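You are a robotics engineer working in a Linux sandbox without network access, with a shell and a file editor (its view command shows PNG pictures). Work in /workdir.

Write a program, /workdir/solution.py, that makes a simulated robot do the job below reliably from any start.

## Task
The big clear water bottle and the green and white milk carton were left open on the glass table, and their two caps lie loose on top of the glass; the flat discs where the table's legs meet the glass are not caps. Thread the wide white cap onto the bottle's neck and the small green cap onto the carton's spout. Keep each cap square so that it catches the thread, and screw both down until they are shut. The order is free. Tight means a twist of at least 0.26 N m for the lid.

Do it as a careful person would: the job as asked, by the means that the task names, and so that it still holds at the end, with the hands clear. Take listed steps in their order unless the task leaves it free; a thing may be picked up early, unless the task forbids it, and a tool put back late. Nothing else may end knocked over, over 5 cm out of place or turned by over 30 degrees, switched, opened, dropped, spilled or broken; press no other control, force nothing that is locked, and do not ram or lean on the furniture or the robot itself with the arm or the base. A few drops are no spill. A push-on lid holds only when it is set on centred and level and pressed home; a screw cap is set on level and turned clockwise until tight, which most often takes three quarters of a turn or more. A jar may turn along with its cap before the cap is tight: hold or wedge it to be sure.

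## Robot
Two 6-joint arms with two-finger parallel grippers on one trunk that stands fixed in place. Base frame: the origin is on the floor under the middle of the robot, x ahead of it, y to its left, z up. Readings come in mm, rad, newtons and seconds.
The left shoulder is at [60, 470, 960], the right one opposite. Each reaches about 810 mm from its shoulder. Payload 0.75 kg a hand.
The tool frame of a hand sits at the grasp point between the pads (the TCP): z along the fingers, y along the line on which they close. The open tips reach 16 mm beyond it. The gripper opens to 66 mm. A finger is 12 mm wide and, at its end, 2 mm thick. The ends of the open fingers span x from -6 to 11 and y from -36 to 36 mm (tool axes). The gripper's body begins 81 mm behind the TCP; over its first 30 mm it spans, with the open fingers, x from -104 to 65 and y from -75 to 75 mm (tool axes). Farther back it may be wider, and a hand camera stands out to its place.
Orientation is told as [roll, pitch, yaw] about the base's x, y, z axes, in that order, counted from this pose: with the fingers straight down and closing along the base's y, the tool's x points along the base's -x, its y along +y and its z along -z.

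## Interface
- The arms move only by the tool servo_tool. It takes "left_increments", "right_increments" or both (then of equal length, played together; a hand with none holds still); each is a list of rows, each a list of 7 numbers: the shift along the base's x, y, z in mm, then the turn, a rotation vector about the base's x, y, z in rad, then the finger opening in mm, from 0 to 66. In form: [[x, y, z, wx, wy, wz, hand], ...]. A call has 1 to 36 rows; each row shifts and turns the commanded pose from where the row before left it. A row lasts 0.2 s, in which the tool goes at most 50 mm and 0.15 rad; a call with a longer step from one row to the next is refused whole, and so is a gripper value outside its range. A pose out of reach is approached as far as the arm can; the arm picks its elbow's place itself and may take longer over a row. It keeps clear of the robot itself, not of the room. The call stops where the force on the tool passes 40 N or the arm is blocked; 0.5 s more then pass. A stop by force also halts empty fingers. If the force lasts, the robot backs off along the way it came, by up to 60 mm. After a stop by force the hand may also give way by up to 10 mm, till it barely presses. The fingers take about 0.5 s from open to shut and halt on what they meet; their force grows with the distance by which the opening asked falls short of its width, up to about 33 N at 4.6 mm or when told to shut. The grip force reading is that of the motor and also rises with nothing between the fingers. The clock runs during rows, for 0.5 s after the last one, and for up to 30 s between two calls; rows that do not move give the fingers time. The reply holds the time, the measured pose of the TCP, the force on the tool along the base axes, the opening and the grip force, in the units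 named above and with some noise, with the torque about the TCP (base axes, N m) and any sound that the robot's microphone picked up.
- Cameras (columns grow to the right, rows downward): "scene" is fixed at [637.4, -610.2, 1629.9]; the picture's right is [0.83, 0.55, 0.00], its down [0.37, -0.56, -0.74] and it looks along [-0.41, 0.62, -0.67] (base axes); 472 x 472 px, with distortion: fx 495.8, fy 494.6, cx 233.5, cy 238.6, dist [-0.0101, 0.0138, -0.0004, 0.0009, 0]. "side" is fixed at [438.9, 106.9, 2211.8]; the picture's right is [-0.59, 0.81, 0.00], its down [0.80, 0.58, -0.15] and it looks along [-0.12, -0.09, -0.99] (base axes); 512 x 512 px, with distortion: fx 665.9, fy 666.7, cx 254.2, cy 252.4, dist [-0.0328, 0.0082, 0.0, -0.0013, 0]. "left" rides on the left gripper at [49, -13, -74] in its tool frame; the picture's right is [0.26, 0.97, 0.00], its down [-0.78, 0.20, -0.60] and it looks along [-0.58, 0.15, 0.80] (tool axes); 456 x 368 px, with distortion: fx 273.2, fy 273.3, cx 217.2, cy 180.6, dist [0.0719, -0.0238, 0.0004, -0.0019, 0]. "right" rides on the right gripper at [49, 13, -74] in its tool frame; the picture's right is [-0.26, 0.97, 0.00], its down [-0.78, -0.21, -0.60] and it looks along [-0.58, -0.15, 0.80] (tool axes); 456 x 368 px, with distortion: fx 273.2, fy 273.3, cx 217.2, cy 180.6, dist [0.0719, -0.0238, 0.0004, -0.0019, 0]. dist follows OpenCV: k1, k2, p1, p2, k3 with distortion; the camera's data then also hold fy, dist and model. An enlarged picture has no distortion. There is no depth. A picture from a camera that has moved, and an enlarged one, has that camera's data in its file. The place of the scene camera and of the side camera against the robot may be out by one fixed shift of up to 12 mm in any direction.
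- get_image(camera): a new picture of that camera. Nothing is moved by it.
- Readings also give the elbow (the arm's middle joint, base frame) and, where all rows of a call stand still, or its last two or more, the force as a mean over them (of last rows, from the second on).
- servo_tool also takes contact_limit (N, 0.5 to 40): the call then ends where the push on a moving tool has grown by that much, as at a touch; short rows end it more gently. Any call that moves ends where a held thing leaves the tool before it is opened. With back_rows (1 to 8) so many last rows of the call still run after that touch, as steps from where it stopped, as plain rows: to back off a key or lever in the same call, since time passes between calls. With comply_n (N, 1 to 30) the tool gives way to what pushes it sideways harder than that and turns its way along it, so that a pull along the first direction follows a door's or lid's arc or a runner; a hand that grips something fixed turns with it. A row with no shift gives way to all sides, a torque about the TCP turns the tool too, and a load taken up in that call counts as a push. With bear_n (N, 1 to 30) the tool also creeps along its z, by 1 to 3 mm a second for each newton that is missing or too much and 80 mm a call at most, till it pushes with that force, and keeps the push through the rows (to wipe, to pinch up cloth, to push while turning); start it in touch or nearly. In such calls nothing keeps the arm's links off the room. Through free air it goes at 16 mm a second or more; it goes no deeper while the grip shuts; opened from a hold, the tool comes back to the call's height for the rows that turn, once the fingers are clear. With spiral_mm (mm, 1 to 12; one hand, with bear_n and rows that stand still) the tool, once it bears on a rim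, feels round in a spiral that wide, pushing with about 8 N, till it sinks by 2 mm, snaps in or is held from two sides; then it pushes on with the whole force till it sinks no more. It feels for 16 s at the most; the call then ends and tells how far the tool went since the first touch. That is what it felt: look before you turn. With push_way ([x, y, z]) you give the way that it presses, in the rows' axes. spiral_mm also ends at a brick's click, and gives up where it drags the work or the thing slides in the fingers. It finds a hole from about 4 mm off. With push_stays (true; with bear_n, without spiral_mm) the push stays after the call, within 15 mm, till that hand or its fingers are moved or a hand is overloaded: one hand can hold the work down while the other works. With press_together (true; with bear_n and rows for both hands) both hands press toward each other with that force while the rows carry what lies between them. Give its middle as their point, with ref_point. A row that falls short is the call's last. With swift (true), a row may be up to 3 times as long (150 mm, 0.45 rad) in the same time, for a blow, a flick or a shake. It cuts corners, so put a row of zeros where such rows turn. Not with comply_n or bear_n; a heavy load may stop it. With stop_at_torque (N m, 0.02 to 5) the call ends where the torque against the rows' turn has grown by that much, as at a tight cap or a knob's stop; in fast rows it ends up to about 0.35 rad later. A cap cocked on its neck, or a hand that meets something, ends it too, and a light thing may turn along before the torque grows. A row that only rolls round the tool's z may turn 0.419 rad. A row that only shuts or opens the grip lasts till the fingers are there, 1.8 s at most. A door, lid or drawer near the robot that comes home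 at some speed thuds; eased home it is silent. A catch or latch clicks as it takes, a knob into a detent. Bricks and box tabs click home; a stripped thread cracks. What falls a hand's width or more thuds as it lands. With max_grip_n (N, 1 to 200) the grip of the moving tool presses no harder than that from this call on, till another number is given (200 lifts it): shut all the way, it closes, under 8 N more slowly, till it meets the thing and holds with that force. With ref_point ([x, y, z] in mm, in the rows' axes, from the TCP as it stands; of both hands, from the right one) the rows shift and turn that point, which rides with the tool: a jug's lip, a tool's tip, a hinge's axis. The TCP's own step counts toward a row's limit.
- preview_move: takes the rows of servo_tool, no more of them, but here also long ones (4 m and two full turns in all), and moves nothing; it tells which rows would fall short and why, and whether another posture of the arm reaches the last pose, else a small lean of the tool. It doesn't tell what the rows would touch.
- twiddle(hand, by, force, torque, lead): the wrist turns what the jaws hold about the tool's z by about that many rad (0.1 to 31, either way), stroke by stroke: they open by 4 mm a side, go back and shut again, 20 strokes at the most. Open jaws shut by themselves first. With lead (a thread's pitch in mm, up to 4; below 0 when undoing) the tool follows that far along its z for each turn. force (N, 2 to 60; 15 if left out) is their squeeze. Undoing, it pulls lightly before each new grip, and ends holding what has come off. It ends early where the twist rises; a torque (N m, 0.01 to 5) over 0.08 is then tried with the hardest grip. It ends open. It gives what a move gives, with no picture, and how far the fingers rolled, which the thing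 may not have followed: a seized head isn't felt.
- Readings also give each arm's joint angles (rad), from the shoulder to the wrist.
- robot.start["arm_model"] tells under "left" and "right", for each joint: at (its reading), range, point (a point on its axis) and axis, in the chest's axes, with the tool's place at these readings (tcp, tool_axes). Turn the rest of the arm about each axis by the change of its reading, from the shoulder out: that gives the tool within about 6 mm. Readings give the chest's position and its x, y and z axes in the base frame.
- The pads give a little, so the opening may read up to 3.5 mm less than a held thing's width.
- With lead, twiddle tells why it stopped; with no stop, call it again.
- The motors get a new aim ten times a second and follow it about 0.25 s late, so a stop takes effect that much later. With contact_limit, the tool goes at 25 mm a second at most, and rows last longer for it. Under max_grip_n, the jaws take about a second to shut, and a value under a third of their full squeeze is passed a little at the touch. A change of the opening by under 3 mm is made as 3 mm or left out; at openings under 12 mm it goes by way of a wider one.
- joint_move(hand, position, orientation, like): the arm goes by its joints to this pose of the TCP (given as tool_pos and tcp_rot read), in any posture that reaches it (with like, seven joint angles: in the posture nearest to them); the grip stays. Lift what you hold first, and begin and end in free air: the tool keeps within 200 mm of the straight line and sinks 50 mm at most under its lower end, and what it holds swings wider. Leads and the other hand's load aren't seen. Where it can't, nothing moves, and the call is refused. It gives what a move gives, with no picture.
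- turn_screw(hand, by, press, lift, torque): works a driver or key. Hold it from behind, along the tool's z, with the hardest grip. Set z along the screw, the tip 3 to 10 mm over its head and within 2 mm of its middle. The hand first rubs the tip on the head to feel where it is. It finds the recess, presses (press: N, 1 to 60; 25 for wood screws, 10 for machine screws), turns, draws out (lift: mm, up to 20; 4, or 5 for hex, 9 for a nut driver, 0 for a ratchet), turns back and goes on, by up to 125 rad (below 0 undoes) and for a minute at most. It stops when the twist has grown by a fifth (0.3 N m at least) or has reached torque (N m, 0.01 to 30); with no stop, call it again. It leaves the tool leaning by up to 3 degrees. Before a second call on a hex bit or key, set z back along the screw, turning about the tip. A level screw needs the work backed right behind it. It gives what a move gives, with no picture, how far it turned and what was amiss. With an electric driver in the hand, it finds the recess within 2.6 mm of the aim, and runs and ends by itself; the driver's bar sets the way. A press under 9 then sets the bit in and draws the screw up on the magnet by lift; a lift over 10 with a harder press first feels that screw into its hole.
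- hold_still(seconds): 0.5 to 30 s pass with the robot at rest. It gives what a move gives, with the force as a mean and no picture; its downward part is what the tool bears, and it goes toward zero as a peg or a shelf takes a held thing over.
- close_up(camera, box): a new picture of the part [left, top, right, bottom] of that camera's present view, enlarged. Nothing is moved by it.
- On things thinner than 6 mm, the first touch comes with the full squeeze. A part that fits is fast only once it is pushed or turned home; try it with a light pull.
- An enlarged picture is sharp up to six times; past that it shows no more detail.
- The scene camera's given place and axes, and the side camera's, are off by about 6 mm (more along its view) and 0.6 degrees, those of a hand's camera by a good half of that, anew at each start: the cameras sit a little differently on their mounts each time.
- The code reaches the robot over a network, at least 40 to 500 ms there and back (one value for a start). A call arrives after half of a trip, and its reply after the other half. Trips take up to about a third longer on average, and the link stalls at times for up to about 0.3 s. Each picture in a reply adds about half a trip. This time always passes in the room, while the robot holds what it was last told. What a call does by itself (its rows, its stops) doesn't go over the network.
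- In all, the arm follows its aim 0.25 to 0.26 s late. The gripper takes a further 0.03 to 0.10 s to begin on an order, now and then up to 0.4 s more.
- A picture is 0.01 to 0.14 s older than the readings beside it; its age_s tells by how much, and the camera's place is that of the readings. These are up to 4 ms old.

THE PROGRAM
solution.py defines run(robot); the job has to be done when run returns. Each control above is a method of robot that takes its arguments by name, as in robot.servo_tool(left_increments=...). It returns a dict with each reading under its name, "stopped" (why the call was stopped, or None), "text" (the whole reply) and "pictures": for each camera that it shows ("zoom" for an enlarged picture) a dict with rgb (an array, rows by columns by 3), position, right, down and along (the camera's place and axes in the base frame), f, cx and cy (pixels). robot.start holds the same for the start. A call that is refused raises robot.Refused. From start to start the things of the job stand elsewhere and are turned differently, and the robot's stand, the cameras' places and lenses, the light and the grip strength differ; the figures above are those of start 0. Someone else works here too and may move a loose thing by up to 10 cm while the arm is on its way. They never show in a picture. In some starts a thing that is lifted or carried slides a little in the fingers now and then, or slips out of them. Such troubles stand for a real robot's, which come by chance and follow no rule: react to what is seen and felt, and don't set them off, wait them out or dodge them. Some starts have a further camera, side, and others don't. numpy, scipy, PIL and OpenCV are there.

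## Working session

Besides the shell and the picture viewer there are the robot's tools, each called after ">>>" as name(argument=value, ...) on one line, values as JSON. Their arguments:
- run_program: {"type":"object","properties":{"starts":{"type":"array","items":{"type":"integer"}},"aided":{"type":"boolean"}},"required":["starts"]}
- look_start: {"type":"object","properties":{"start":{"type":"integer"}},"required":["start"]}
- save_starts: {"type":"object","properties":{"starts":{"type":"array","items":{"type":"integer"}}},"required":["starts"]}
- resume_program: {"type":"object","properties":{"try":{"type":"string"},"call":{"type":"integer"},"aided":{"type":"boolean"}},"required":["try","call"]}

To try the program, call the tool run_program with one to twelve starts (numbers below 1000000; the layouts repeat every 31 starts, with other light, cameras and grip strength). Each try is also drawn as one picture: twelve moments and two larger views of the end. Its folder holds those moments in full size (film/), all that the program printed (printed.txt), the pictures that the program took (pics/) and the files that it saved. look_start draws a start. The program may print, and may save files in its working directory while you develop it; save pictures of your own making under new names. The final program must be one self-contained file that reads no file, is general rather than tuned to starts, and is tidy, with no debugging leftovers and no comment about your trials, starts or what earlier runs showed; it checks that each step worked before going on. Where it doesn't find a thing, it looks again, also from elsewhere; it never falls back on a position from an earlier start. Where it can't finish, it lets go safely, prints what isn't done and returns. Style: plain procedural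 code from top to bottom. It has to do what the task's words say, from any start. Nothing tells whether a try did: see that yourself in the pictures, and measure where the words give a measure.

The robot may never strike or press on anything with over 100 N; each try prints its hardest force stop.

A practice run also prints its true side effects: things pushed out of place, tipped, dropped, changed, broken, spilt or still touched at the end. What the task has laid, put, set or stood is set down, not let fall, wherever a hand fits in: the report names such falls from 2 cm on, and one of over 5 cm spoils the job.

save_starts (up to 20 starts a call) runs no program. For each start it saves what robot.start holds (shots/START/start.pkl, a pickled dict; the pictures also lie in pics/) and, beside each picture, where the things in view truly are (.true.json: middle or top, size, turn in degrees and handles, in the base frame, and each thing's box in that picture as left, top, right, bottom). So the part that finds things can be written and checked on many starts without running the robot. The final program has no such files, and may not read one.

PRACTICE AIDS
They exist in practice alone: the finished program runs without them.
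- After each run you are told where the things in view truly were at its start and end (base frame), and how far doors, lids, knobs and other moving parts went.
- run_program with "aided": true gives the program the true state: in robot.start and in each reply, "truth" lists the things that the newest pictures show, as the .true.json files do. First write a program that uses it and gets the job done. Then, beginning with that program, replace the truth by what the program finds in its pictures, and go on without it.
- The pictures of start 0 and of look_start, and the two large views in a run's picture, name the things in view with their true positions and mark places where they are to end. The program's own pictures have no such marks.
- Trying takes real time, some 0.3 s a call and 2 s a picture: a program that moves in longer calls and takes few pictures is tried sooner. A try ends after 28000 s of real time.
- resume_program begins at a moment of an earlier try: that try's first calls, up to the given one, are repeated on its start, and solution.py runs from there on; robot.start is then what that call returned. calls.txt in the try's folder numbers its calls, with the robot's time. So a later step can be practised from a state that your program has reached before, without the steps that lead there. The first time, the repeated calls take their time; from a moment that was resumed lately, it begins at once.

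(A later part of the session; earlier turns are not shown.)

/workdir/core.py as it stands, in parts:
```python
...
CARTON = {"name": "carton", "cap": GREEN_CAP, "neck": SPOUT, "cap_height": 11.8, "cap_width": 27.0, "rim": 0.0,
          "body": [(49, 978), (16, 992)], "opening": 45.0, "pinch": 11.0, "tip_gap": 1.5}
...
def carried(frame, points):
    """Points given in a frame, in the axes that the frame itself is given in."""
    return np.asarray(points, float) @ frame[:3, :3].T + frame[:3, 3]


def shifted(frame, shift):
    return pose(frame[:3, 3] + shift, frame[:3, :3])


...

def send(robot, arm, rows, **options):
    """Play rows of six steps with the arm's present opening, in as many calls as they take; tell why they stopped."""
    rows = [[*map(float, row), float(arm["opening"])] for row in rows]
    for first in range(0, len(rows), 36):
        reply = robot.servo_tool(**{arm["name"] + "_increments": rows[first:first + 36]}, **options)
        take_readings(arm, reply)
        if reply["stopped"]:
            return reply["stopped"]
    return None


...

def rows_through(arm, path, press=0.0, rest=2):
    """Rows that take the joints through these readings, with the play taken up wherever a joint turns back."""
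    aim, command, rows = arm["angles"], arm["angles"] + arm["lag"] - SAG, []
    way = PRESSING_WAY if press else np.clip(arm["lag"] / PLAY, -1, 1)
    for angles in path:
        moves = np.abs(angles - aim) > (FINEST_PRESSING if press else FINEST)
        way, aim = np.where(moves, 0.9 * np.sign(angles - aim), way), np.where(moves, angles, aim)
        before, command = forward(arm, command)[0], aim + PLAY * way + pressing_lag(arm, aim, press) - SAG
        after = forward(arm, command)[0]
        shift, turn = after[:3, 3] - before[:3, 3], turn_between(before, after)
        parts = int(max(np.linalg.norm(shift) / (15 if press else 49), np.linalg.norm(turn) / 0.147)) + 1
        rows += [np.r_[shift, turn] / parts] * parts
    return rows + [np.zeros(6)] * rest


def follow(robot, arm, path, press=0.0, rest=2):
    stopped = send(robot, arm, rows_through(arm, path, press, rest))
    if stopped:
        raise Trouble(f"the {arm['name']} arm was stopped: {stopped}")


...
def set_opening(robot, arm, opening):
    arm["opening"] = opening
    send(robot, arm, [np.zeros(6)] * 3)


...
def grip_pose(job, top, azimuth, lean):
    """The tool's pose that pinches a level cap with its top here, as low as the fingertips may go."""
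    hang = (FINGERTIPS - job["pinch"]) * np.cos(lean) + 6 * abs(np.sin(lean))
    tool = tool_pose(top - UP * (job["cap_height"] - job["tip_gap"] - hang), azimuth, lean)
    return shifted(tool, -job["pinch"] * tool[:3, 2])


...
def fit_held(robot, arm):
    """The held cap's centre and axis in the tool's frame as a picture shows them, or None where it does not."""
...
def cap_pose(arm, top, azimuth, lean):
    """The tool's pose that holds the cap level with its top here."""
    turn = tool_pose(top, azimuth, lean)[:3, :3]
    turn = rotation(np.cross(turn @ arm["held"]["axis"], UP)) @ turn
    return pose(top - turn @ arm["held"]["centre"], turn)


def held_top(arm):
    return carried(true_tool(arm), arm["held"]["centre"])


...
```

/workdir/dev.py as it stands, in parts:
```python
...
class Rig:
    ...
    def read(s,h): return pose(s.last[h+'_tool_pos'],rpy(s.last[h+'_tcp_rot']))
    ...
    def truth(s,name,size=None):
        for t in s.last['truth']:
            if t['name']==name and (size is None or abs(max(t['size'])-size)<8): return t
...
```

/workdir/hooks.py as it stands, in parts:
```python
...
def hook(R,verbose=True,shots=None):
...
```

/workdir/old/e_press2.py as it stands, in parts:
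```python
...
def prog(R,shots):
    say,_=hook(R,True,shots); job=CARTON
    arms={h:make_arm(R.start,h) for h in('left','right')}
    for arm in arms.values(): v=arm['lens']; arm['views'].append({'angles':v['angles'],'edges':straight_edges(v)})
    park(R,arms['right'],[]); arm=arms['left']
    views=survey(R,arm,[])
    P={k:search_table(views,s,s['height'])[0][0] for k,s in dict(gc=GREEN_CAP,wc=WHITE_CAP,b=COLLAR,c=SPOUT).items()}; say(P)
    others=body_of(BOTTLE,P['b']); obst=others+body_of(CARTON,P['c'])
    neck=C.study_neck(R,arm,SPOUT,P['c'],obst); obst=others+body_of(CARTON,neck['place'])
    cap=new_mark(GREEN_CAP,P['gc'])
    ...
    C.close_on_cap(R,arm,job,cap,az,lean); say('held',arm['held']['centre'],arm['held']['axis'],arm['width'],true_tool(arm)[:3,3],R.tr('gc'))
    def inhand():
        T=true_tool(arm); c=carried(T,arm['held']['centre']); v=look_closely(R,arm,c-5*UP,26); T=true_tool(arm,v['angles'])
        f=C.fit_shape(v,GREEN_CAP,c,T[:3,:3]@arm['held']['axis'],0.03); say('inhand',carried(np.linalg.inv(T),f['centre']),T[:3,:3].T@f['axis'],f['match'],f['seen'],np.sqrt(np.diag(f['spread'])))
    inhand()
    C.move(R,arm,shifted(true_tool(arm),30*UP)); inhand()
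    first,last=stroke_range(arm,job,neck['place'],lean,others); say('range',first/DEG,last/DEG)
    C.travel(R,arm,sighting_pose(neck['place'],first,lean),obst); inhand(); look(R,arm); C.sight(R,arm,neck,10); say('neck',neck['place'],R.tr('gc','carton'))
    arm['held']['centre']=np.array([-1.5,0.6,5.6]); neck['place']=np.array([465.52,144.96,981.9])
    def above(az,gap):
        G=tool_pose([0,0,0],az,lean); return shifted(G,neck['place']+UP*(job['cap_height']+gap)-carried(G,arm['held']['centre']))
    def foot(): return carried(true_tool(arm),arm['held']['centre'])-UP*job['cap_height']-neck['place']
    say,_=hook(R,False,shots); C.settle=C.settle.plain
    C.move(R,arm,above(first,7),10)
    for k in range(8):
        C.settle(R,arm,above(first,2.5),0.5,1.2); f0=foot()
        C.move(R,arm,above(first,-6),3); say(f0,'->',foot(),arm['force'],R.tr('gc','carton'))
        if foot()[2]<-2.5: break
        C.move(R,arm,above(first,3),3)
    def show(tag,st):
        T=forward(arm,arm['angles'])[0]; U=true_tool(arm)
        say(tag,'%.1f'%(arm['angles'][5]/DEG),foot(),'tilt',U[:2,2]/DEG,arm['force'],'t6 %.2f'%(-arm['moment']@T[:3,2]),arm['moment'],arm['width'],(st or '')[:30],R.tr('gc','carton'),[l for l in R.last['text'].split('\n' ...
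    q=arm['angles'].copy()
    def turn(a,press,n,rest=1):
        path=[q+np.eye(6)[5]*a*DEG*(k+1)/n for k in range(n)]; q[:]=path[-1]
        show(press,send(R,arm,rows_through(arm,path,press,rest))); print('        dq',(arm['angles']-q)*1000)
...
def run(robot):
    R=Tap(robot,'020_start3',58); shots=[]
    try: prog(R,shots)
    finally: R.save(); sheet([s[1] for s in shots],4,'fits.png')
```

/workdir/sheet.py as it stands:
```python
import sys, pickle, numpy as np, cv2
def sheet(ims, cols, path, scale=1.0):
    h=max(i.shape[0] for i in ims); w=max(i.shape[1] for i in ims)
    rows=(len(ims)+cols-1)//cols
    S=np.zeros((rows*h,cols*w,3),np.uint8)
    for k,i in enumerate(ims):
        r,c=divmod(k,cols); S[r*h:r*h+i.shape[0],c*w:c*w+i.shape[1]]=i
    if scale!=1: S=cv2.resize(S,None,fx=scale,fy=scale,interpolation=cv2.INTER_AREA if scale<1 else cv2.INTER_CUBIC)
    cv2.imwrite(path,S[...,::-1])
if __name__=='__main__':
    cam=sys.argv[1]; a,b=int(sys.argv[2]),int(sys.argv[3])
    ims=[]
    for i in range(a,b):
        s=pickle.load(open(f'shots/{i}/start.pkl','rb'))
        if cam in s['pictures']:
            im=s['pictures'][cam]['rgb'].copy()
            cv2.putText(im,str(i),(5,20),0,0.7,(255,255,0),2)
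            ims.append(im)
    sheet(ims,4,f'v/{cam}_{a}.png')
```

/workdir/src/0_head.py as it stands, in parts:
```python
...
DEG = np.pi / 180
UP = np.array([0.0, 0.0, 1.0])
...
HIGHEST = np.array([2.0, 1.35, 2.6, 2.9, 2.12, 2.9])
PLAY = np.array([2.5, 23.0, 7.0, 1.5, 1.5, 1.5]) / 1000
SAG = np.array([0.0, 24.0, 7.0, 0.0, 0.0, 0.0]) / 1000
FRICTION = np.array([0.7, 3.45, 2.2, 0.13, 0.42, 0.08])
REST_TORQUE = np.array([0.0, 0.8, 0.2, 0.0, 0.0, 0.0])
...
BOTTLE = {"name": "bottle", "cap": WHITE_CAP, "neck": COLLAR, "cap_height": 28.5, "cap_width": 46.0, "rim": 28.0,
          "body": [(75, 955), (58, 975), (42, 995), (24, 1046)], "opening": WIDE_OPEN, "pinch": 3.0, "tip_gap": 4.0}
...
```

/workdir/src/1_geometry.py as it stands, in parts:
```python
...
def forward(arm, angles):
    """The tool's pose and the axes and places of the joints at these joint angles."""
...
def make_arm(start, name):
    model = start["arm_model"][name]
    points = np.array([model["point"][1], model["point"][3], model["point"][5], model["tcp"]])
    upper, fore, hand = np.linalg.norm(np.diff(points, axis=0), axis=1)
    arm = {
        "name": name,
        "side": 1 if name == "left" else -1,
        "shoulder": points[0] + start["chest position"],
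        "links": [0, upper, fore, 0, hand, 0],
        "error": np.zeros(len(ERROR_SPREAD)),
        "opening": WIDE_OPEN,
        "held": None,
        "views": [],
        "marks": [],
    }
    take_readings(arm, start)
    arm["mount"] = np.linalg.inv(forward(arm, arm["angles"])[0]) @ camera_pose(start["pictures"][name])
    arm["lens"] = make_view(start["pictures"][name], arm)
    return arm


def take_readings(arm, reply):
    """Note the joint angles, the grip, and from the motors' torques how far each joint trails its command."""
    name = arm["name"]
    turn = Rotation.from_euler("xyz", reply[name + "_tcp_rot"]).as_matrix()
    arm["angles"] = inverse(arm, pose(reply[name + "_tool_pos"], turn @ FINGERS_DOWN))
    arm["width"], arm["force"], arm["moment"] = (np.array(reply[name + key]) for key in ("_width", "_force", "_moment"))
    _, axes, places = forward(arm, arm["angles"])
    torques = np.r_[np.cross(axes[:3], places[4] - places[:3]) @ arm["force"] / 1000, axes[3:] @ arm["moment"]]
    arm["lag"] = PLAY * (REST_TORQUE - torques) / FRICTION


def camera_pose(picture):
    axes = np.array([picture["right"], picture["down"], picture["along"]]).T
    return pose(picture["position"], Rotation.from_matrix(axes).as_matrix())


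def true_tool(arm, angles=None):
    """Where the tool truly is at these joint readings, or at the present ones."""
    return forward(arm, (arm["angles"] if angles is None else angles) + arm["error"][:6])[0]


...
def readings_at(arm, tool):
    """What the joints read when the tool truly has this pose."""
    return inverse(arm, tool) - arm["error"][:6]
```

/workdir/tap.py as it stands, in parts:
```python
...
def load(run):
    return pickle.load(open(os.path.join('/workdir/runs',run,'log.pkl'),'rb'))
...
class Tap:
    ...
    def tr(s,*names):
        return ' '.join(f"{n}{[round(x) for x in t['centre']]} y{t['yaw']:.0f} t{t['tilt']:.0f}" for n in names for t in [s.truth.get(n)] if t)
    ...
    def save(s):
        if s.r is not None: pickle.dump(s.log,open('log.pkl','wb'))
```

```bash
cd /workdir; python - <<'E'
p='src/0_head.py'; s=open(p).read()
s=s.replace('PLAY = np.array([2.5, 23.0, 7.0, 1.5, 1.5, 1.5])','PLAY = np.array([2.8, 23.0, 7.0, 2.0, 2.0, 4.0])'); open(p,'w').write(s)
p='src/1_geometry.py'; s=open(p).read()
s=s.replace('''        "held": None,''','''        "press": 0.0,\n        "held": None,''')
a=s.index('    _, axes, places = forward(arm, arm["angles"])\n    torques'); b=s.index('def camera_pose')
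s=s[:a]+'''    _, axes, places = forward(arm, arm["angles"])
    friction = arm["force"] - UP * arm["press"]
    torques = np.r_[np.cross(axes[:3], places[4] - places[:3]) @ friction / 1000, axes[3:] @ arm["moment"]]
    arm["lag"] = PLAY * (REST_TORQUE - torques) / FRICTION + pressing_lag(arm, arm["angles"], arm["press"])


def pressing_lag(arm, angles, press):
    """How far the joints' commands must lead for the tool to press straight down with this force."""
    tool, axes, places = forward(arm, angles)
    return PLAY / FRICTION * -np.cross(axes, tool[:3, 3] - places)[:, 2] * press / 1000


'''+s[b:]
open(p,'w').write(s)
p='src/4_motion.py'; s=open(p).read()
a=s.index('def send'); b=s.index('def rows_through')
s=s[:a]+'''def send(robot, arm, rows, press=0.0, **options):
    """Play rows of six steps with the arm's present opening, in as many calls as they take; tell why they stopped."""
    rows = [[*map(float, row), float(arm["opening"])] for row in rows]
    for first in range(0, len(rows), 36):
        reply = robot.servo_tool(**{arm["name"] + "_increments": rows[first:first + 36]}, **options)
        arm["press"] = 0.0 if reply["stopped"] else press
        take_readings(arm, reply)
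        if reply["stopped"]:
            return reply["stopped"]
    return None


'''+s[b:]
s=s.replace("rows_through(arm, path, press, rest))","rows_through(arm, path, press, rest), press)")
open(p,'w').write(s)
s=open('solution.py').read()
s=s.replace("path,8,1)))","path,8,1),8))").replace("path,4,1)))","path,4,1),4))").replace("4,2)))","4,2),4))")
s=s.replace("        az=first\n        while az>last+1e-3:\n            z=","""        az=first
        if n==2: break
        while az>last+1e-3:
            z=""")
s=s.replace("say,_=hook(R,False,shots); C.settle=C.settle.plain","""say,_=hook(R,False,shots)
    def settle(robot,arm,*a):
        if R.n<R.upto:
            while R.n<{54:63,77:82,92:93,103:104}.get(R.n,R.n): 
                pass
    C.settle=C.settle.plain""").replace("""
    def settle(robot,arm,*a):
        if R.n<R.upto:
            while R.n<{54:63,77:82,92:93,103:104}.get(R.n,R.n): 
                pass""","")
open('old/e_white1.py','w').write(s)
E
./build.sh
cat > solution.py <<'E'
import sys; sys.path.insert(0,'/workdir')
from tap import *
import core as C
from core import *
from hooks import hook
def prog(R,shots):
    say,_=hook(R,False,shots); job=BOTTLE
    arm=make_arm(R.start,'right'); arm['error'][:]=pickle.load(open('/workdir/err26.pkl','rb'))
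    while R.n<R.upto: r=getattr(R,R.old[R.n+1][0])()
    take_readings(arm,R.state); arm['opening']=0
    arm['held']={'shape':job['cap'],'centre':np.array([-5.38,-0.22,-5.81]),'axis':np.array([-0.574,0,-0.819])}
    lean=35*DEG; az=91.5*DEG; top=held_top(arm)
    def show(tag,st):
        T=forward(arm,arm['angles'])[0]; U=true_tool(arm); x=-U[:3,0]
        say(tag,'az %.1f'%(np.arctan2(x[1],x[0])/DEG),held_top(arm)-top,'tilt',(U[:3,:3]@arm['held']['axis'])[:2]/DEG,arm['force'],'t6 %.2f'%(-arm['moment']@T[:3,2]),arm['moment'],arm['width'],R.tr('wc','bottle'),(R.truth['bottle']['yaw']-R.truth['wc']['yaw']-39)%360,(st or '')[:150],[l for l in R.last['text'].split('\n') if 'sound' in l] or '')
        return np.arctan2(x[1],x[0])
    def go(az,da,press,step=2,**k):
        t=np.r_[top[:2],held_top(arm)[2]]
        path=[readings_at(arm,cap_pose(arm,t,az-a*DEG,lean)) for a in (np.arange(step,da+.1,step) if da else [0])]
        return show(f'{press} {k}',send(R,arm,rows_through(arm,path,press,1),press,**k))
    az=go(az,0,10); az=go(az,0,18); az=go(az,0,18)
    for k in range(5):
        az=go(az,min(30,(az/DEG-10)//2*2),18,stop_at_torque=0.3)
        if az<14*DEG: break
        if R.last['stopped']: az=go(az,0,18)
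def run(robot):
    R=Tap(robot,'028_start0',106); shots=[]
    try: prog(R,shots)
    finally: R.save()
E
python - <<'E'
import sys; sys.argv=['x']
from tap import *
import core as C
from core import *
src=open('old/e_white1.py').read()
src=src[:src.index("    arm['held']['centre'],arm['held']['axis']=h")]+"    pickle.dump(arm['error'],open('err26.pkl','wb')); print(arm['error'])\n"
src=src.replace("say,_=hook(R,True,shots)","say=lambda *a:None")
C.PLAY[:]=np.array([2.5, 23.0, 7.0, 1.5, 1.5, 1.5])/1000
exec(src); prog(Tap(None,'026_start0',52),[])
E
```

```text
[ 0.01  0.    0.   -0.04  0.01  0.02  0.   -0.    0.    1.94 -0.45  1.08]
```

>>> resume_program(try="028_start0", call=106, aided=true)

```text
start 0: the program ran to its end; ended at 206 s after 11 calls; force stops 0; side effects: water jug/cap is still touched; picture: runs/029_start0/film.png
truly, at the start (base frame, mm): big water bottle middle [430.0, 0.0, 894.0], turned -90.0 degrees; milk carton middle [476.0, 197.0, 866.0], turned 40.0 degrees; lid middle [290.0, 100.0, 755.0], turned -90.0 degrees
truly, at the end (base frame, mm): big water bottle middle [427.0, 4.0, 894.0], turned -141.0 degrees; milk carton middle [476.0, 197.0, 866.0], turned 40.0 degrees; lid middle [427.0, 4.0, 1027.0], turned -90.0 degrees; lid middle [290.0, 100.0, 755.0], turned -90.0 degrees
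[107|182] 10 {} az 92.0 [-0.12  0.29 -0.32] tilt [-0.19 -0.01] [-11.7  -8.9   7.1] t6 0.06 [ 0.03 -0.46 -0.28] 43.5 wc[428, 2, 1028] y-11 t0 bottle[428, 2, 894] y-105 t0 227.0  
[108|183] 18 {} az 92.0 [-0.12  0.39 -0.52] tilt [-0.19 -0.01] [-2. -1. 22.] t6 0.16 [-0.27 -0.19  0.06] 43.5 wc[428, 2, 1028] y-11 t0 bottle[428, 2, 894] y-105 t0 227.0  
[109|184] 18 {} az 92.3 [-0.21  0.6  -0.63] tilt [-0.18  0.11] [-20.3 -14.7   8.9] t6 0.12 [ 0.36 -0.45 -0.2 ] 43.5 wc[428, 2, 1028] y-11 t0 bottle[428, 2, 894] y-105 t0 227.0  
[110|188] 18 {'stop_at_torque': 0.3} az 77.4 [-1.57 -0.33 -0.36] tilt [-0.15  0.51] [-4.6 -3.4 -2.4] t6 -0.06 [ 0.16 -0.23 -0.22] 43.5 wc[427, 1, 1028] y-25 t0 bottle[427, 1, 894] y-105 t0 241.0 stopped in row 10 (right hand): the torque grew by the amount asked; the commanded pose is now the measured one 
[111|190] 18 {} az 78.2 [-1.33 -0.17 -0.87] tilt [-0.19 -0.28] [-3.1 -0.6 30.2] t6 0.06 [-0.64 -0.06 -0.06] 43.5 wc[427, 1, 1028] y-24 t0 bottle[427, 1, 894] y-105 t0 240.0  
[112|195] 18 {'stop_at_torque': 0.3} az 57.8 [-3.93  3.64 -0.38] tilt [0.35 0.61] [-2.2 -3.3 -2.5] t6 -0.12 [ 0.18 -0.23 -0.23] 43.5 wc[425, 5, 1028] y-45 t0 bottle[425, 5, 894] y-111 t0 255.0 stopped in row 13 (right hand): the torque grew by the amount asked; the commanded pose is now the measured one 
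[113|196] 18 {} az 57.9 [-3.76  3.51 -0.75] tilt [ 0.15 -0.07] [ 8.  15.7 27.8] t6 -0.02 [-0.82  0.06 -0.28] 43.5 wc[425, 5, 1028] y-44 t0 bottle[425, 5, 894] y-110 t0 255.0  
[114|198] 18 {'stop_at_torque': 0.3} az 51.9 [-3.48  4.08 -0.52] tilt [-0.23 -0.02] [-1.3 -0.6 -0.3] t6 -0.00 [-0.02 -0.1  -0.07] 43.5 wc[425, 6, 1028] y-51 t0 bottle[425, 6, 894] y-111 t0 261.0 stopped in row 5 (right hand): the torque grew by the amount asked; the commanded pose is now the measured one 
[115|200] 18 {} az 52.2 [-3.04  4.07 -1.11] tilt [-0.13 -0.28] [-4.3  0.6 31.1] t6 -0.06 [-0.72  0.13 -0.3 ] 43.5 wc[426, 6, 1028] y-50 t0 bottle[426, 6, 894] y-111 t0 260.0  
[116|204] 18 {'stop_at_torque': 0.3} az 23.4 [-3.87  3.93 -0.79] tilt [0.08 0.46] [ -7.8 -10.1  11.1] t6 0.02 [0.91 0.11 0.62] 43.5 wc[425, 5, 1028] y-79 t0 bottle[425, 5, 894] y-136 t0 264.0  
[117|206] 18 {'stop_at_torque': 0.3} az 12.6 [-1.98  2.49 -0.82] tilt [-0.31  0.32] [-12.1 -20.3  13.2] t6 0.27 [ 0.75 -0.05  0.81] 43.5 wc[427, 4, 1027] y-90 t0 bottle[427, 4, 894] y-141 t0 270.0
```

```bash
cd /workdir; python - <<'E'
from tap import *
L=load('029_start0'); print(L[-1][2]['truth']); print(L[-1][2]['text'])
import core as C
from core import *
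src=open('old/e_press2.py').read()
src=src[:src.index("    arm['held']['centre']=np.array")]+"    pickle.dump(arm['error'],open('err20.pkl','wb')); print(arm['error'],first/DEG)\n"
src=src.replace("say,_=hook(R,True,shots)","say=lambda *a:None")
exec(src); prog(Tap(None,'020_start3',58),[])
E
cat > solution.py <<'E'
import sys; sys.path.insert(0,'/workdir')
from tap import *
import core as C
from core import *
from hooks import hook
def prog(R,shots):
    say,_=hook(R,False,shots); job=CARTON
    arm=make_arm(R.start,'left'); arm['error'][:]=pickle.load(open('/workdir/err20.pkl','rb'))
    while R.n<R.upto: r=getattr(R,R.old[R.n+1][0])()
    take_readings(arm,R.state); arm['opening']=0
    arm['held']={'shape':job['cap'],'centre':np.array([-1.5,0.6,5.6]),'axis':np.array([0,0,-1.])}
    say(fit_held(R,arm))
    top=held_top(arm)
    def show(tag,st):
        T=forward(arm,arm['angles'])[0]; U=true_tool(arm); x=-U[:3,0]
        say(tag,'j6 %.1f'%(arm['angles'][5]/DEG),held_top(arm)-top,'tilt',U[:2,2]/DEG,arm['force'],'t6 %.2f'%(-arm['moment']@T[:3,2]),arm['width'],R.tr('gc','carton'),(R.truth['carton']['yaw']-R.truth['gc']['yaw']+171)%360,(st or '')[:80],[l for l in R.last['text'].split('\n') if 'sound' in l] or '')
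        return np.arctan2(x[1],x[0])
    az=show('',None)
    follow(R,arm,[arm['angles']],rest=1); set_opening(R,arm,45)
    C.settle(R,arm,shifted(grip_pose(job,top,az+60*DEG,0),2.5*UP),0.5,0.7); set_opening(R,arm,0)
    tool=np.linalg.inv(true_tool(arm)); arm['held']={'shape':job['cap'],'centre':carried(tool,top),'axis':tool[:3,:3]@UP}; say(arm['held']['centre'],fit_held(R,arm)); show('shut',None)
    q=arm['angles'].copy()
    def go(da,press):
        q[1]=arm['angles'][1]; q[2]=arm['angles'][2]; q[4]=arm['angles'][4]; q[5]=arm['angles'][5]
        path=[q+np.eye(6)[5]*da*DEG*k for k in (0.5,1)]
        show(press,send(R,arm,rows_through(arm,path,press,1),press))
    go(0,10); go(0,20); go(0,20)
    for k in range(9): go(7,20)
    go(0,24)
    for k in range(3): go(7,24)
    go(0,0); R.get_image(camera='left')
def run(robot):
    R=Tap(robot,'025_start3',67); shots=[]
    try: prog(R,shots)
    finally: R.save()
E
```

```text
[{'name': 'big water bottle', 'centre': [427.0, 4.0, 894.0], 'size': [149.0, 149.0, 288.0], 'yaw': -141.0, 'tilt': 0, 'foot_top_z': [750.0, 1038.0]}, {'name': 'milk carton', 'centre': [476.0, 197.0, 866.0], 'size': [69.0, 69.0, 233.0], 'yaw': 40.0, 'tilt': 0, 'foot_top_z': [750.0, 983.0]}, {'name': 'lid', 'centre': [427.0, 4.0, 1027.0], 'size': [46.0, 46.0, 28.0], 'yaw': -90.0, 'tilt': 0, 'foot_top_z': [1013.0, 1042.0]}, {'name': 'lid', 'centre': [290.0, 100.0, 755.0], 'size': [27.0, 27.0, 11.0], 'yaw': -90.0, 'tilt': 0, 'foot_top_z': [750.0, 761.0]}]
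time_s: 206.4
left_tool_pos: [307.9, 482.7, 1155.0]
left_tcp_rot: [0.089, -0.025, 0.031]
left_force: [0.2, -0.6, 0.0]
left_moment: [0.0, 0.02, 0.01]
left_width: 65.9
left_grasp_force: 0.0
left_joint angles: [0.021, -0.335, 0.0, 1.597, -0.094, 1.859, 0.024]
left_elbow: [18.1, 470.9, 1263.1]
right_tool_pos: [424.9, 2.9, 1034.5]
right_tcp_rot: [0.026, -0.597, 0.215]
right_force: [-12.1, -20.3, 13.2]
right_moment: [0.75, -0.05, 0.81]
right_width: 43.5
right_grasp_force: 32.9
right_joint angles: [1.047, 0.576, 0.0, 0.927, -0.435, 1.223, 0.885]
right_elbow: [167.0, -285.0, 1179.0]
right joints allow a turn about the tool's z of: [2.094, -3.84]
chest position: [-0.3, 0.3, 959.9]
chest axes: [[1.0, 0.0, 0.0003], [0.0, 1.0, 0.0], [-0.0003, 0.0, 1.0]]
[ 0.02  0.    0.   -0.05  0.01  0.   -0.    0.    0.   -2.91  2.55 -2.54] 126.28560122340461
```

>>> resume_program(try="025_start3", call=67, aided=true)

```text
start 3: the program ran to its end; ended at 158 s after 30 calls; force stops 1, the hardest at 40 N; side effects: milk was pushed out of place; milk/cap is still touched; picture: runs/030_start3/film.png
truly, at the start (base frame, mm): big water bottle middle [430.0, 0.0, 894.0], turned -90.0 degrees; milk carton middle [467.0, 146.0, 866.0], turned -35.0 degrees; lid middle [310.0, -130.0, 764.0], turned -90.0 degrees; lid middle [290.0, 100.0, 755.0], turned -90.0 degrees
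truly, at the end (base frame, mm): big water bottle middle [430.0, 0.0, 894.0], turned -90.0 degrees; milk carton middle [470.0, 143.0, 868.0], turned -81.0 degrees; lid middle [469.0, 142.0, 983.0], turned 180.0 degrees; lid middle [310.0, -130.0, 764.0], turned -90.0 degrees
-7.3 33.3] t6 -0.12 25.9 gc[467, 146, 981] y-105 t0 carton[467, 146, 866] y-39 t0 237.0  
[82|140] 20 j6 15.2 [ 0.79 -0.4  -0.16] tilt [-0.6  -0.35] [-6.1  3.6 19.5] t6 0.02 25.9 gc[467, 146, 981] y-105 t0 carton[467, 146, 866] y-39 t0 237.0  
[83|141] 20 j6 22.3 [ 1.32 -0.92 -0.36] tilt [-0.8  -0.22] [-20.1  18.2  11.1] t6 0.05 25.9 gc[468, 145, 981] y-112 t0 carton[468, 146, 867] y-39 t0 244.0  
[84|142] 20 j6 28.7 [ 1.58 -1.15 -0.37] tilt [-0.66 -0.24] [-3.2  4.9 24.2] t6 0.15 25.9 gc[468, 145, 981] y-119 t0 carton[468, 146, 867] y-39 t0 251.0  
[85|143] 20 j6 35.6 [ 2.22 -0.8  -0.25] tilt [-0.64 -0.4 ] [-0.6  1.1 22. ] t6 0.17 25.9 gc[469, 146, 981] y-125 t0 carton[469, 146, 867] y-43 t0 253.0  
[86|144] 20 j6 42.0 [ 2.35 -0.81 -0.36] tilt [-0.62 -0.34] [ 2.7  1.8 24.5] t6 0.24 25.9 gc[469, 146, 981] y-132 t0 carton[469, 146, 866] y-43 t0 260.0  
[87|146] 20 j6 48.9 [ 3.   -1.2  -0.67] tilt [-0.54 -0.33] [-19.1  17.6  11. ] t6 0.18 25.9 gc[470, 145, 981] y-138 t0 carton[470, 145, 867] y-46 t0 263.0  
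[88|147] 20 j6 55.2 [ 2.74 -2.1  -0.58] tilt [-0.46 -0.36] [ 5.5 -3.  28.3] t6 0.32 25.9 gc[470, 144, 981] y-145 t0 carton[470, 144, 866] y-50 t0 266.0  
[89|148] 20 j6 61.8 [ 2.38 -2.59 -0.59] tilt [-0.39 -0.33] [-4.7  4.4 19.6] t6 0.25 25.9 gc[469, 144, 981] y-151 t0 carton[469, 144, 866] y-52 t0 270.0  
[90|150] 20 j6 68.1 [ 1.47 -4.12 -0.49] tilt [-0.88 -0.6 ] [-14.2  12.3  14.9] t6 0.36 25.9 gc[468, 142, 981] y-157 t0 carton[468, 142, 866] y-58 t0 270.0  
[91|151] 20 j6 74.2 [ 1.72 -3.55 -0.65] tilt [-0.73 -0.33] [-12.9  10.6  17.4] t6 0.37 25.9 gc[469, 143, 981] y-163 t0 carton[469, 143, 866] y-63 t0 271.0  
[92|152] 24 j6 74.2 [ 2.05 -3.59 -0.55] tilt [-0.45 -0.57] [-1.7  0.   1.7] t6 0.01 25.9 gc[469, 143, 981] y-163 t0 carton[469, 143, 867] y-64 t0 270.0 stopped in row 3 (left hand): the force on the tool passed its limit at 40 N (th 
[93|154] 24 j6 79.4 [ 1.87 -3.36 -0.83] tilt [-0.7  -0.48] [-20.4  16.6  22.8] t6 0.44 25.9 gc[469, 143, 981] y-168 t0 carton[469, 143, 866] y-68 t0 271.0  
[94|155] 24 j6 85.8 [ 2.02 -3.22 -0.95] tilt [-0.57 -0.43] [ 1.1 -1.1 28.1] t6 0.49 25.9 gc[469, 143, 981] y-174 t0 carton[469, 143, 866] y-74 t0 271.0  
[95|156] 24 j6 91.7 [ 2.07 -3.28 -0.94] tilt [-0.58 -0.48] [-11.4   9.9  22.1] t6 0.42 25.9 gc[469, 143, 981] y-180 t0 carton[469, 143, 866] y-80 t0 271.0  
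[96|158] 0 j6 92.3 [ 1.81 -3.98  1.14] tilt [-0.27  0.01] [-13.7  12.2  -5.1] t6 -0.06 25.9 gc[469, 142, 983] y180 t0 carton[470, 143, 868] y-81 t0 270.0
```

```bash
cd /workdir; cp solution.py old/e_press3.py; cat > solution.py <<'E'
import sys; sys.path.insert(0,'/workdir')
from tap import *
import core as C
from core import *
from hooks import hook
def prog(R,shots):
    say,_=hook(R,False,shots); job=BOTTLE
    arm=make_arm(R.start,'right'); arm['error'][:]=pickle.load(open('/workdir/err26.pkl','rb'))
    while R.n<R.upto: r=getattr(R,R.old[R.n+1][0])()
    take_readings(arm,R.state); arm['opening']=0
    arm['held']={'shape':job['cap'],'centre':np.array([-5.0,0.0,-5.6]),'axis':np.array([-0.574,0,-0.819])}
    lean=35*DEG; top=held_top(arm)
    def rel(): return (R.truth['bottle']['yaw']-R.truth['wc']['yaw']-39)%360
    def azi(): x=-true_tool(arm)[:3,0]; return np.arctan2(x[1],x[0])/DEG
    def show(tag,st):
        T=forward(arm,arm['angles'])[0]; U=true_tool(arm)
        say(tag,'az %.1f'%azi(),(held_top(arm)-top).round(1),'tilt',((U[:3,:3]@arm['held']['axis'])[:2]/DEG).round(1),arm['force'],'t6 %.2f'%(-arm['moment']@T[:3,2]),arm['moment'],arm['width'],R.tr('bottle'),rel(),(st or '')[:20],[l for l in R.last['text'].split('\n') if 'sound' in l] or '')
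    def go(to,press,step=4,dz=0,tag=''):
        az=azi(); t=held_top(arm)+UP*dz
        if not press: t[:2]=top[:2]
        path=[readings_at(arm,cap_pose(arm,t,a*DEG,lean)) for a in np.linspace(az,to,int(abs(to-az)/step)+2)[1:]]
        st=send(R,arm,rows_through(arm,path,press,1),press)
        if tag or st: show(tag,st)
    go(azi()-13,10,tag='pre')
    for start,P,step in [(90,20,4),(72,20,4),(56,20,4),(90,14,4),(72,14,4),(56,14,4),(90,20,8),(72,20,8),(56,20,8),(72,20,2),(56,20,2)]:
        go(azi(),0,dz=3); go(start,0); go(start,4,dz=-3); go(start,P); go(start,P,tag='   pressed')
        go(start-44,P,step,tag=f'{start} P{P} s{step}')
        for k in range(3):
            if rel()>243: go(min(azi()+rel()-240,93),P)
def run(robot):
    R=Tap(robot,'028_start0',106); shots=[]
    try: prog(R,shots)
    finally: R.save()
E
```

```text
(no output)
```

>>> resume_program(try="028_start0", call=106, aided=true)

```text
start 0: the program ran to its end; ended at 346 s after 94 calls; force stops 0; side effects: water jug/cap is still touched; picture: runs/031_start0/film.png
truly, at the start (base frame, mm): big water bottle middle [430.0, 0.0, 894.0], turned -90.0 degrees; milk carton middle [476.0, 197.0, 866.0], turned 40.0 degrees; lid middle [290.0, 100.0, 755.0], turned -90.0 degrees
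truly, at the end (base frame, mm): big water bottle middle [437.0, -4.0, 894.0], turned -68.0 degrees; milk carton middle [476.0, 197.0, 866.0], turned 40.0 degrees; lid middle [437.0, -4.0, 1028.0], turned -11.0 degrees; lid middle [290.0, 100.0, 755.0], turned -90.0 degrees
3  0.6] [-13.8 -21.6  12.3] t6 -0.03 [ 1.02 -0.14  0.61] 43.5 bottle[424, 10, 894] y-141 t0 270.0  
[137|232]    pressed az 89.7 [-3.1  2.1 -1.2] tilt [0.1 0.1] [-16.7 -15.1   4.2] t6 -0.05 [ 0.65 -0.04 -0.1 ] 43.5 bottle[425, 2, 894] y-74 t0 260.0  
[138|235] 90 P14 s4 az 45.6 [-8.7  5.  -0.7] tilt [0.1 0.6] [-5.2 -6.3  0.1] t6 -0.29 [0.9  0.39 0.27] 43.5 bottle[420, 6, 894] y-118 t0 261.0  
[146|247]    pressed az 72.0 [ 1.1 -1.2 -1.2] tilt [-0.  -0.2] [ 7.9  8.2 31.4] t6 0.02 [-0.73  0.27  0.07] 43.5 bottle[429, -1, 894] y-103 t0 249.0  
[147|251] 72 P14 s4 az 28.1 [-6.4  5.7 -0.9] tilt [0.2 0.7] [-8.5 -9.1  4.2] t6 -0.34 [1.04 0.6  0.4 ] 43.5 bottle[422, 6, 894] y-139 t0 257.0  
[153|259]    pressed az 56.0 [ 6.4  0.1 -0.4] tilt [0.1 0.3] [-12.8 -14.3   2.2] t6 0.01 [ 0.58 -0.44 -0.04] 43.5 bottle[433, 0, 895] y-132 t1 236.0  
[154|262] 56 P14 s4 az 13.1 [ 1.6  7.  -1. ] tilt [-0.5  0.2] [ -9.7 -17.8   8.7] t6 0.08 [ 0.79 -0.08  0.61] 43.5 bottle[430, 8, 894] y-149 t0 262.0  
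[162|275]    pressed az 89.9 [ 4.3 -1.2 -1.8] tilt [0.1 0.1] [-14.5 -12.8  15.2] t6 -0.01 [ 0.36 -0.16 -0.14] 43.5 bottle[432, -1, 894] y-79 t0 256.0  
[163|277] 90 P20 s8 az 45.6 [ 0.7  1.3 -1.1] tilt [0.  0.7] [-0.2  0.6  8.7] t6 -0.24 [0.63 0.58 0.31] 43.5 bottle[429, 2, 894] y-117 t0 262.0  
[170|287]    pressed az 72.1 [-1.8  2.2 -1.5] tilt [-0.1 -0.1] [ 1.3  2.6 29.7] t6 -0.02 [-0.52  0.   -0.14] 43.5 bottle[426, 2, 894] y-105 t0 248.0  
[171|290] 72 P20 s8 az 29.1 [-8.1  7.  -1.2] tilt [-0.3  0.7] [-11.1 -17.6  13.1] t6 -0.02 [0.89 0.34 0.62] 43.5 bottle[420, 7, 894] y-133 t0 263.0  
[178|301]    pressed az 56.1 [ 4.   2.8 -1.4] tilt [-0.2  0.1] [-10.  -10.   16.7] t6 0.04 [ 0.29 -0.52 -0.16] 43.5 bottle[432, 3, 894] y-124 t0 245.0  
[179|303] 56 P20 s8 az 13.7 [-1.2  5.4 -1.2] tilt [0.1 0.6] [-12.3 -21.5  15.3] t6 0.11 [0.81 0.11 0.68] 43.5 bottle[426, 6, 894] y-147 t0 264.0  
[187|314]    pressed az 72.3 [ 3.   1.4 -1.5] tilt [-0.1  0.1] [-15.  -17.   10.2] t6 -0.16 [ 0.67 -0.13 -0.15] 43.5 bottle[431, 1, 894] y-114 t0 238.0  
[188|320] 72 P20 s2 az 28.8 [-3.2  8.2 -1.4] tilt [-0.5  0.3] [-13.3 -18.1  12.9] t6 0.03 [0.79 0.26 0.61] 43.5 bottle[424, 8, 894] y-130 t0 266.0  
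[196|333]    pressed az 55.5 [ 0.1  1.9 -1.9] tilt [0.3 0.1] [-13.8 -15.2  11.1] t6 -0.09 [ 0.47 -0.51 -0.25] 43.5 bottle[427, 1, 894] y-117 t0 251.0  
[197|338] 56 P20 s2 az 13.6 [-3.   6.8 -1.9] tilt [-0.6  0.3] [-11.6 -19.1  13.2] t6 0.10 [ 1.01 -0.14  0.76] 43.5 bottle[424, 7, 894] y-140 t0 270.0
```

```bash
cd /workdir; cut -c1-200 runs/031_start0/printed.txt
```

```text
[107|182] pre az 79.3 [-1.1  0.4 -0.2] tilt [-0.4  0.2] [13.7 14.  11. ] t6 0.04 [-0.11  0.27  0.24] 43.5 bottle[427, 2, 894] y-106 t0 239.0  
[112|189]    pressed az 90.4 [-0.6  0.3 -0.9] tilt [-0.3  0.6] [-16.8 -14.3  10.4] t6 0.05 [ 0.54 -0.38 -0.22] 43.5 bottle[428, 2, 894] y-105 t0 229.0  
[113|192] 90 P20 s4 az 46.3 [-5.2  2.4 -0.5] tilt [0.1 0.9] [-10.7 -15.7   1.8] t6 -0.15 [0.86 0.09 0.26] 43.5 bottle[424, 4, 894] y-116 t0 262.0  
[120|202]    pressed az 72.2 [ 0.5  3.7 -1.4] tilt [-0.1  0.2] [ 3.9  3.4 31.7] t6 0.15 [-0.68  0.13  0.14] 43.5 bottle[429, 5, 894] y-109 t0 243.0  
[121|206] 72 P20 s4 az 29.1 [-5.2  8.8 -0.9] tilt [-0.5  1.3] [-10.4 -13.3   8.3] t6 -0.22 [1.14 0.47 0.58] 43.5 bottle[424, 9, 894] y-133 t0 262.0  
[128|216]    pressed az 56.7 [-0.1  3.5 -1.4] tilt [-0.3  0.3] [-7.7 -5.1 20.1] t6 0.23 [-0.18 -0.5  -0.1 ] 43.5 bottle[429, 5, 894] y-124 t0 243.0  
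[129|219] 56 P20 s4 az 13.3 [-4.8  9.3 -1. ] tilt [-0.3  0.6] [-13.8 -21.6  12.3] t6 -0.03 [ 1.02 -0.14  0.61] 43.5 bottle[424, 10, 894] y-141 t0 270.0  
[137|232]    pressed az 89.7 [-3.1  2.1 -1.2] tilt [0.1 0.1] [-16.7 -15.1   4.2] t6 -0.05 [ 0.65 -0.04 -0.1 ] 43.5 bottle[425, 2, 894] y-74 t0 260.0  
[138|235] 90 P14 s4 az 45.6 [-8.7  5.  -0.7] tilt [0.1 0.6] [-5.2 -6.3  0.1] t6 -0.29 [0.9  0.39 0.27] 43.5 bottle[420, 6, 894] y-118 t0 261.0  
[146|247]    pressed az 72.0 [ 1.1 -1.2 -1.2] tilt [-0.  -0.2] [ 7.9  8.2 31.4] t6 0.02 [-0.73  0.27  0.07] 43.5 bottle[429, -1, 894] y-103 t0 249.0  
[147|251] 72 P14 s4 az 28.1 [-6.4  5.7 -0.9] tilt [0.2 0.7] [-8.5 -9.1  4.2] t6 -0.34 [1.04 0.6  0.4 ] 43.5 bottle[422, 6, 894] y-139 t0 257.0  
[153|259]    pressed az 56.0 [ 6.4  0.1 -0.4] tilt [0.1 0.3] [-12.8 -14.3   2.2] t6 0.01 [ 0.58 -0.44 -0.04] 43.5 bottle[433, 0, 895] y-132 t1 236.0  
[154|262] 56 P14 s4 az 13.1 [ 1.6  7.  -1. ] tilt [-0.5  0.2] [ -9.7 -17.8   8.7] t6 0.08 [ 0.79 -0.08  0.61] 43.5 bottle[430, 8, 894] y-149 t0 262.0  
[162|275]    pressed az 89.9 [ 4.3 -1.2 -1.8] tilt [0.1 0.1] [-14.5 -12.8  15.2] t6 -0.01 [ 0.36 -0.16 -0.14] 43.5 bottle[432, -1, 894] y-79 t0 256.0  
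[163|277] 90 P20 s8 az 45.6 [ 0.7  1.3 -1.1] tilt [0.  0.7] [-0.2  0.6  8.7] t6 -0.24 [0.63 0.58 0.31] 43.5 bottle[429, 2, 894] y-117 t0 262.0  
[170|287]    pressed az 72.1 [-1.8  2.2 -1.5] tilt [-0.1 -0.1] [ 1.3  2.6 29.7] t6 -0.02 [-0.52  0.   -0.14] 43.5 bottle[426, 2, 894] y-105 t0 248.0  
[171|290] 72 P20 s8 az 29.1 [-8.1  7.  -1.2] tilt [-0.3  0.7] [-11.1 -17.6  13.1] t6 -0.02 [0.89 0.34 0.62] 43.5 bottle[420, 7, 894] y-133 t0 263.0  
[178|301]    pressed az 56.1 [ 4.   2.8 -1.4] tilt [-0.2  0.1] [-10.  -10.   16.7] t6 0.04 [ 0.29 -0.52 -0.16] 43.5 bottle[432, 3, 894] y-124 t0 245.0  
[179|303] 56 P20 s8 az 13.7 [-1.2  5.4 -1.2] tilt [0.1 0.6] [-12.3 -21.5  15.3] t6 0.11 [0.81 0.11 0.68] 43.5 bottle[426, 6, 894] y-147 t0 264.0  
[187|314]    pressed az 72.3 [ 3.   1.4 -1.5] tilt [-0.1  0.1] [-15.  -17.   10.2] t6 -0.16 [ 0.67 -0.13 -0.15] 43.5 bottle[431, 1, 894] y-114 t0 238.0  
[188|320] 72 P20 s2 az 28.8 [-3.2  8.2 -1.4] tilt [-0.5  0.3] [-13.3 -18.1  12.9] t6 0.03 [0.79 0.26 0.61] 43.5 bottle[424, 8, 894] y-130 t0 266.0  
[196|333]    pressed az 55.5 [ 0.1  1.9 -1.9] tilt [0.3 0.1] [-13.8 -15.2  11.1] t6 -0.09 [ 0.47 -0.51 -0.25] 43.5 bottle[427, 1, 894] y-117 t0 251.0  
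[197|338] 56 P20 s2 az 13.6 [-3.   6.8 -1.9] tilt [-0.6  0.3] [-11.6 -19.1  13.2] t6 0.10 [ 1.01 -0.14  0.76] 43.5 bottle[424, 7, 894] y-140 t0 270.0  
```

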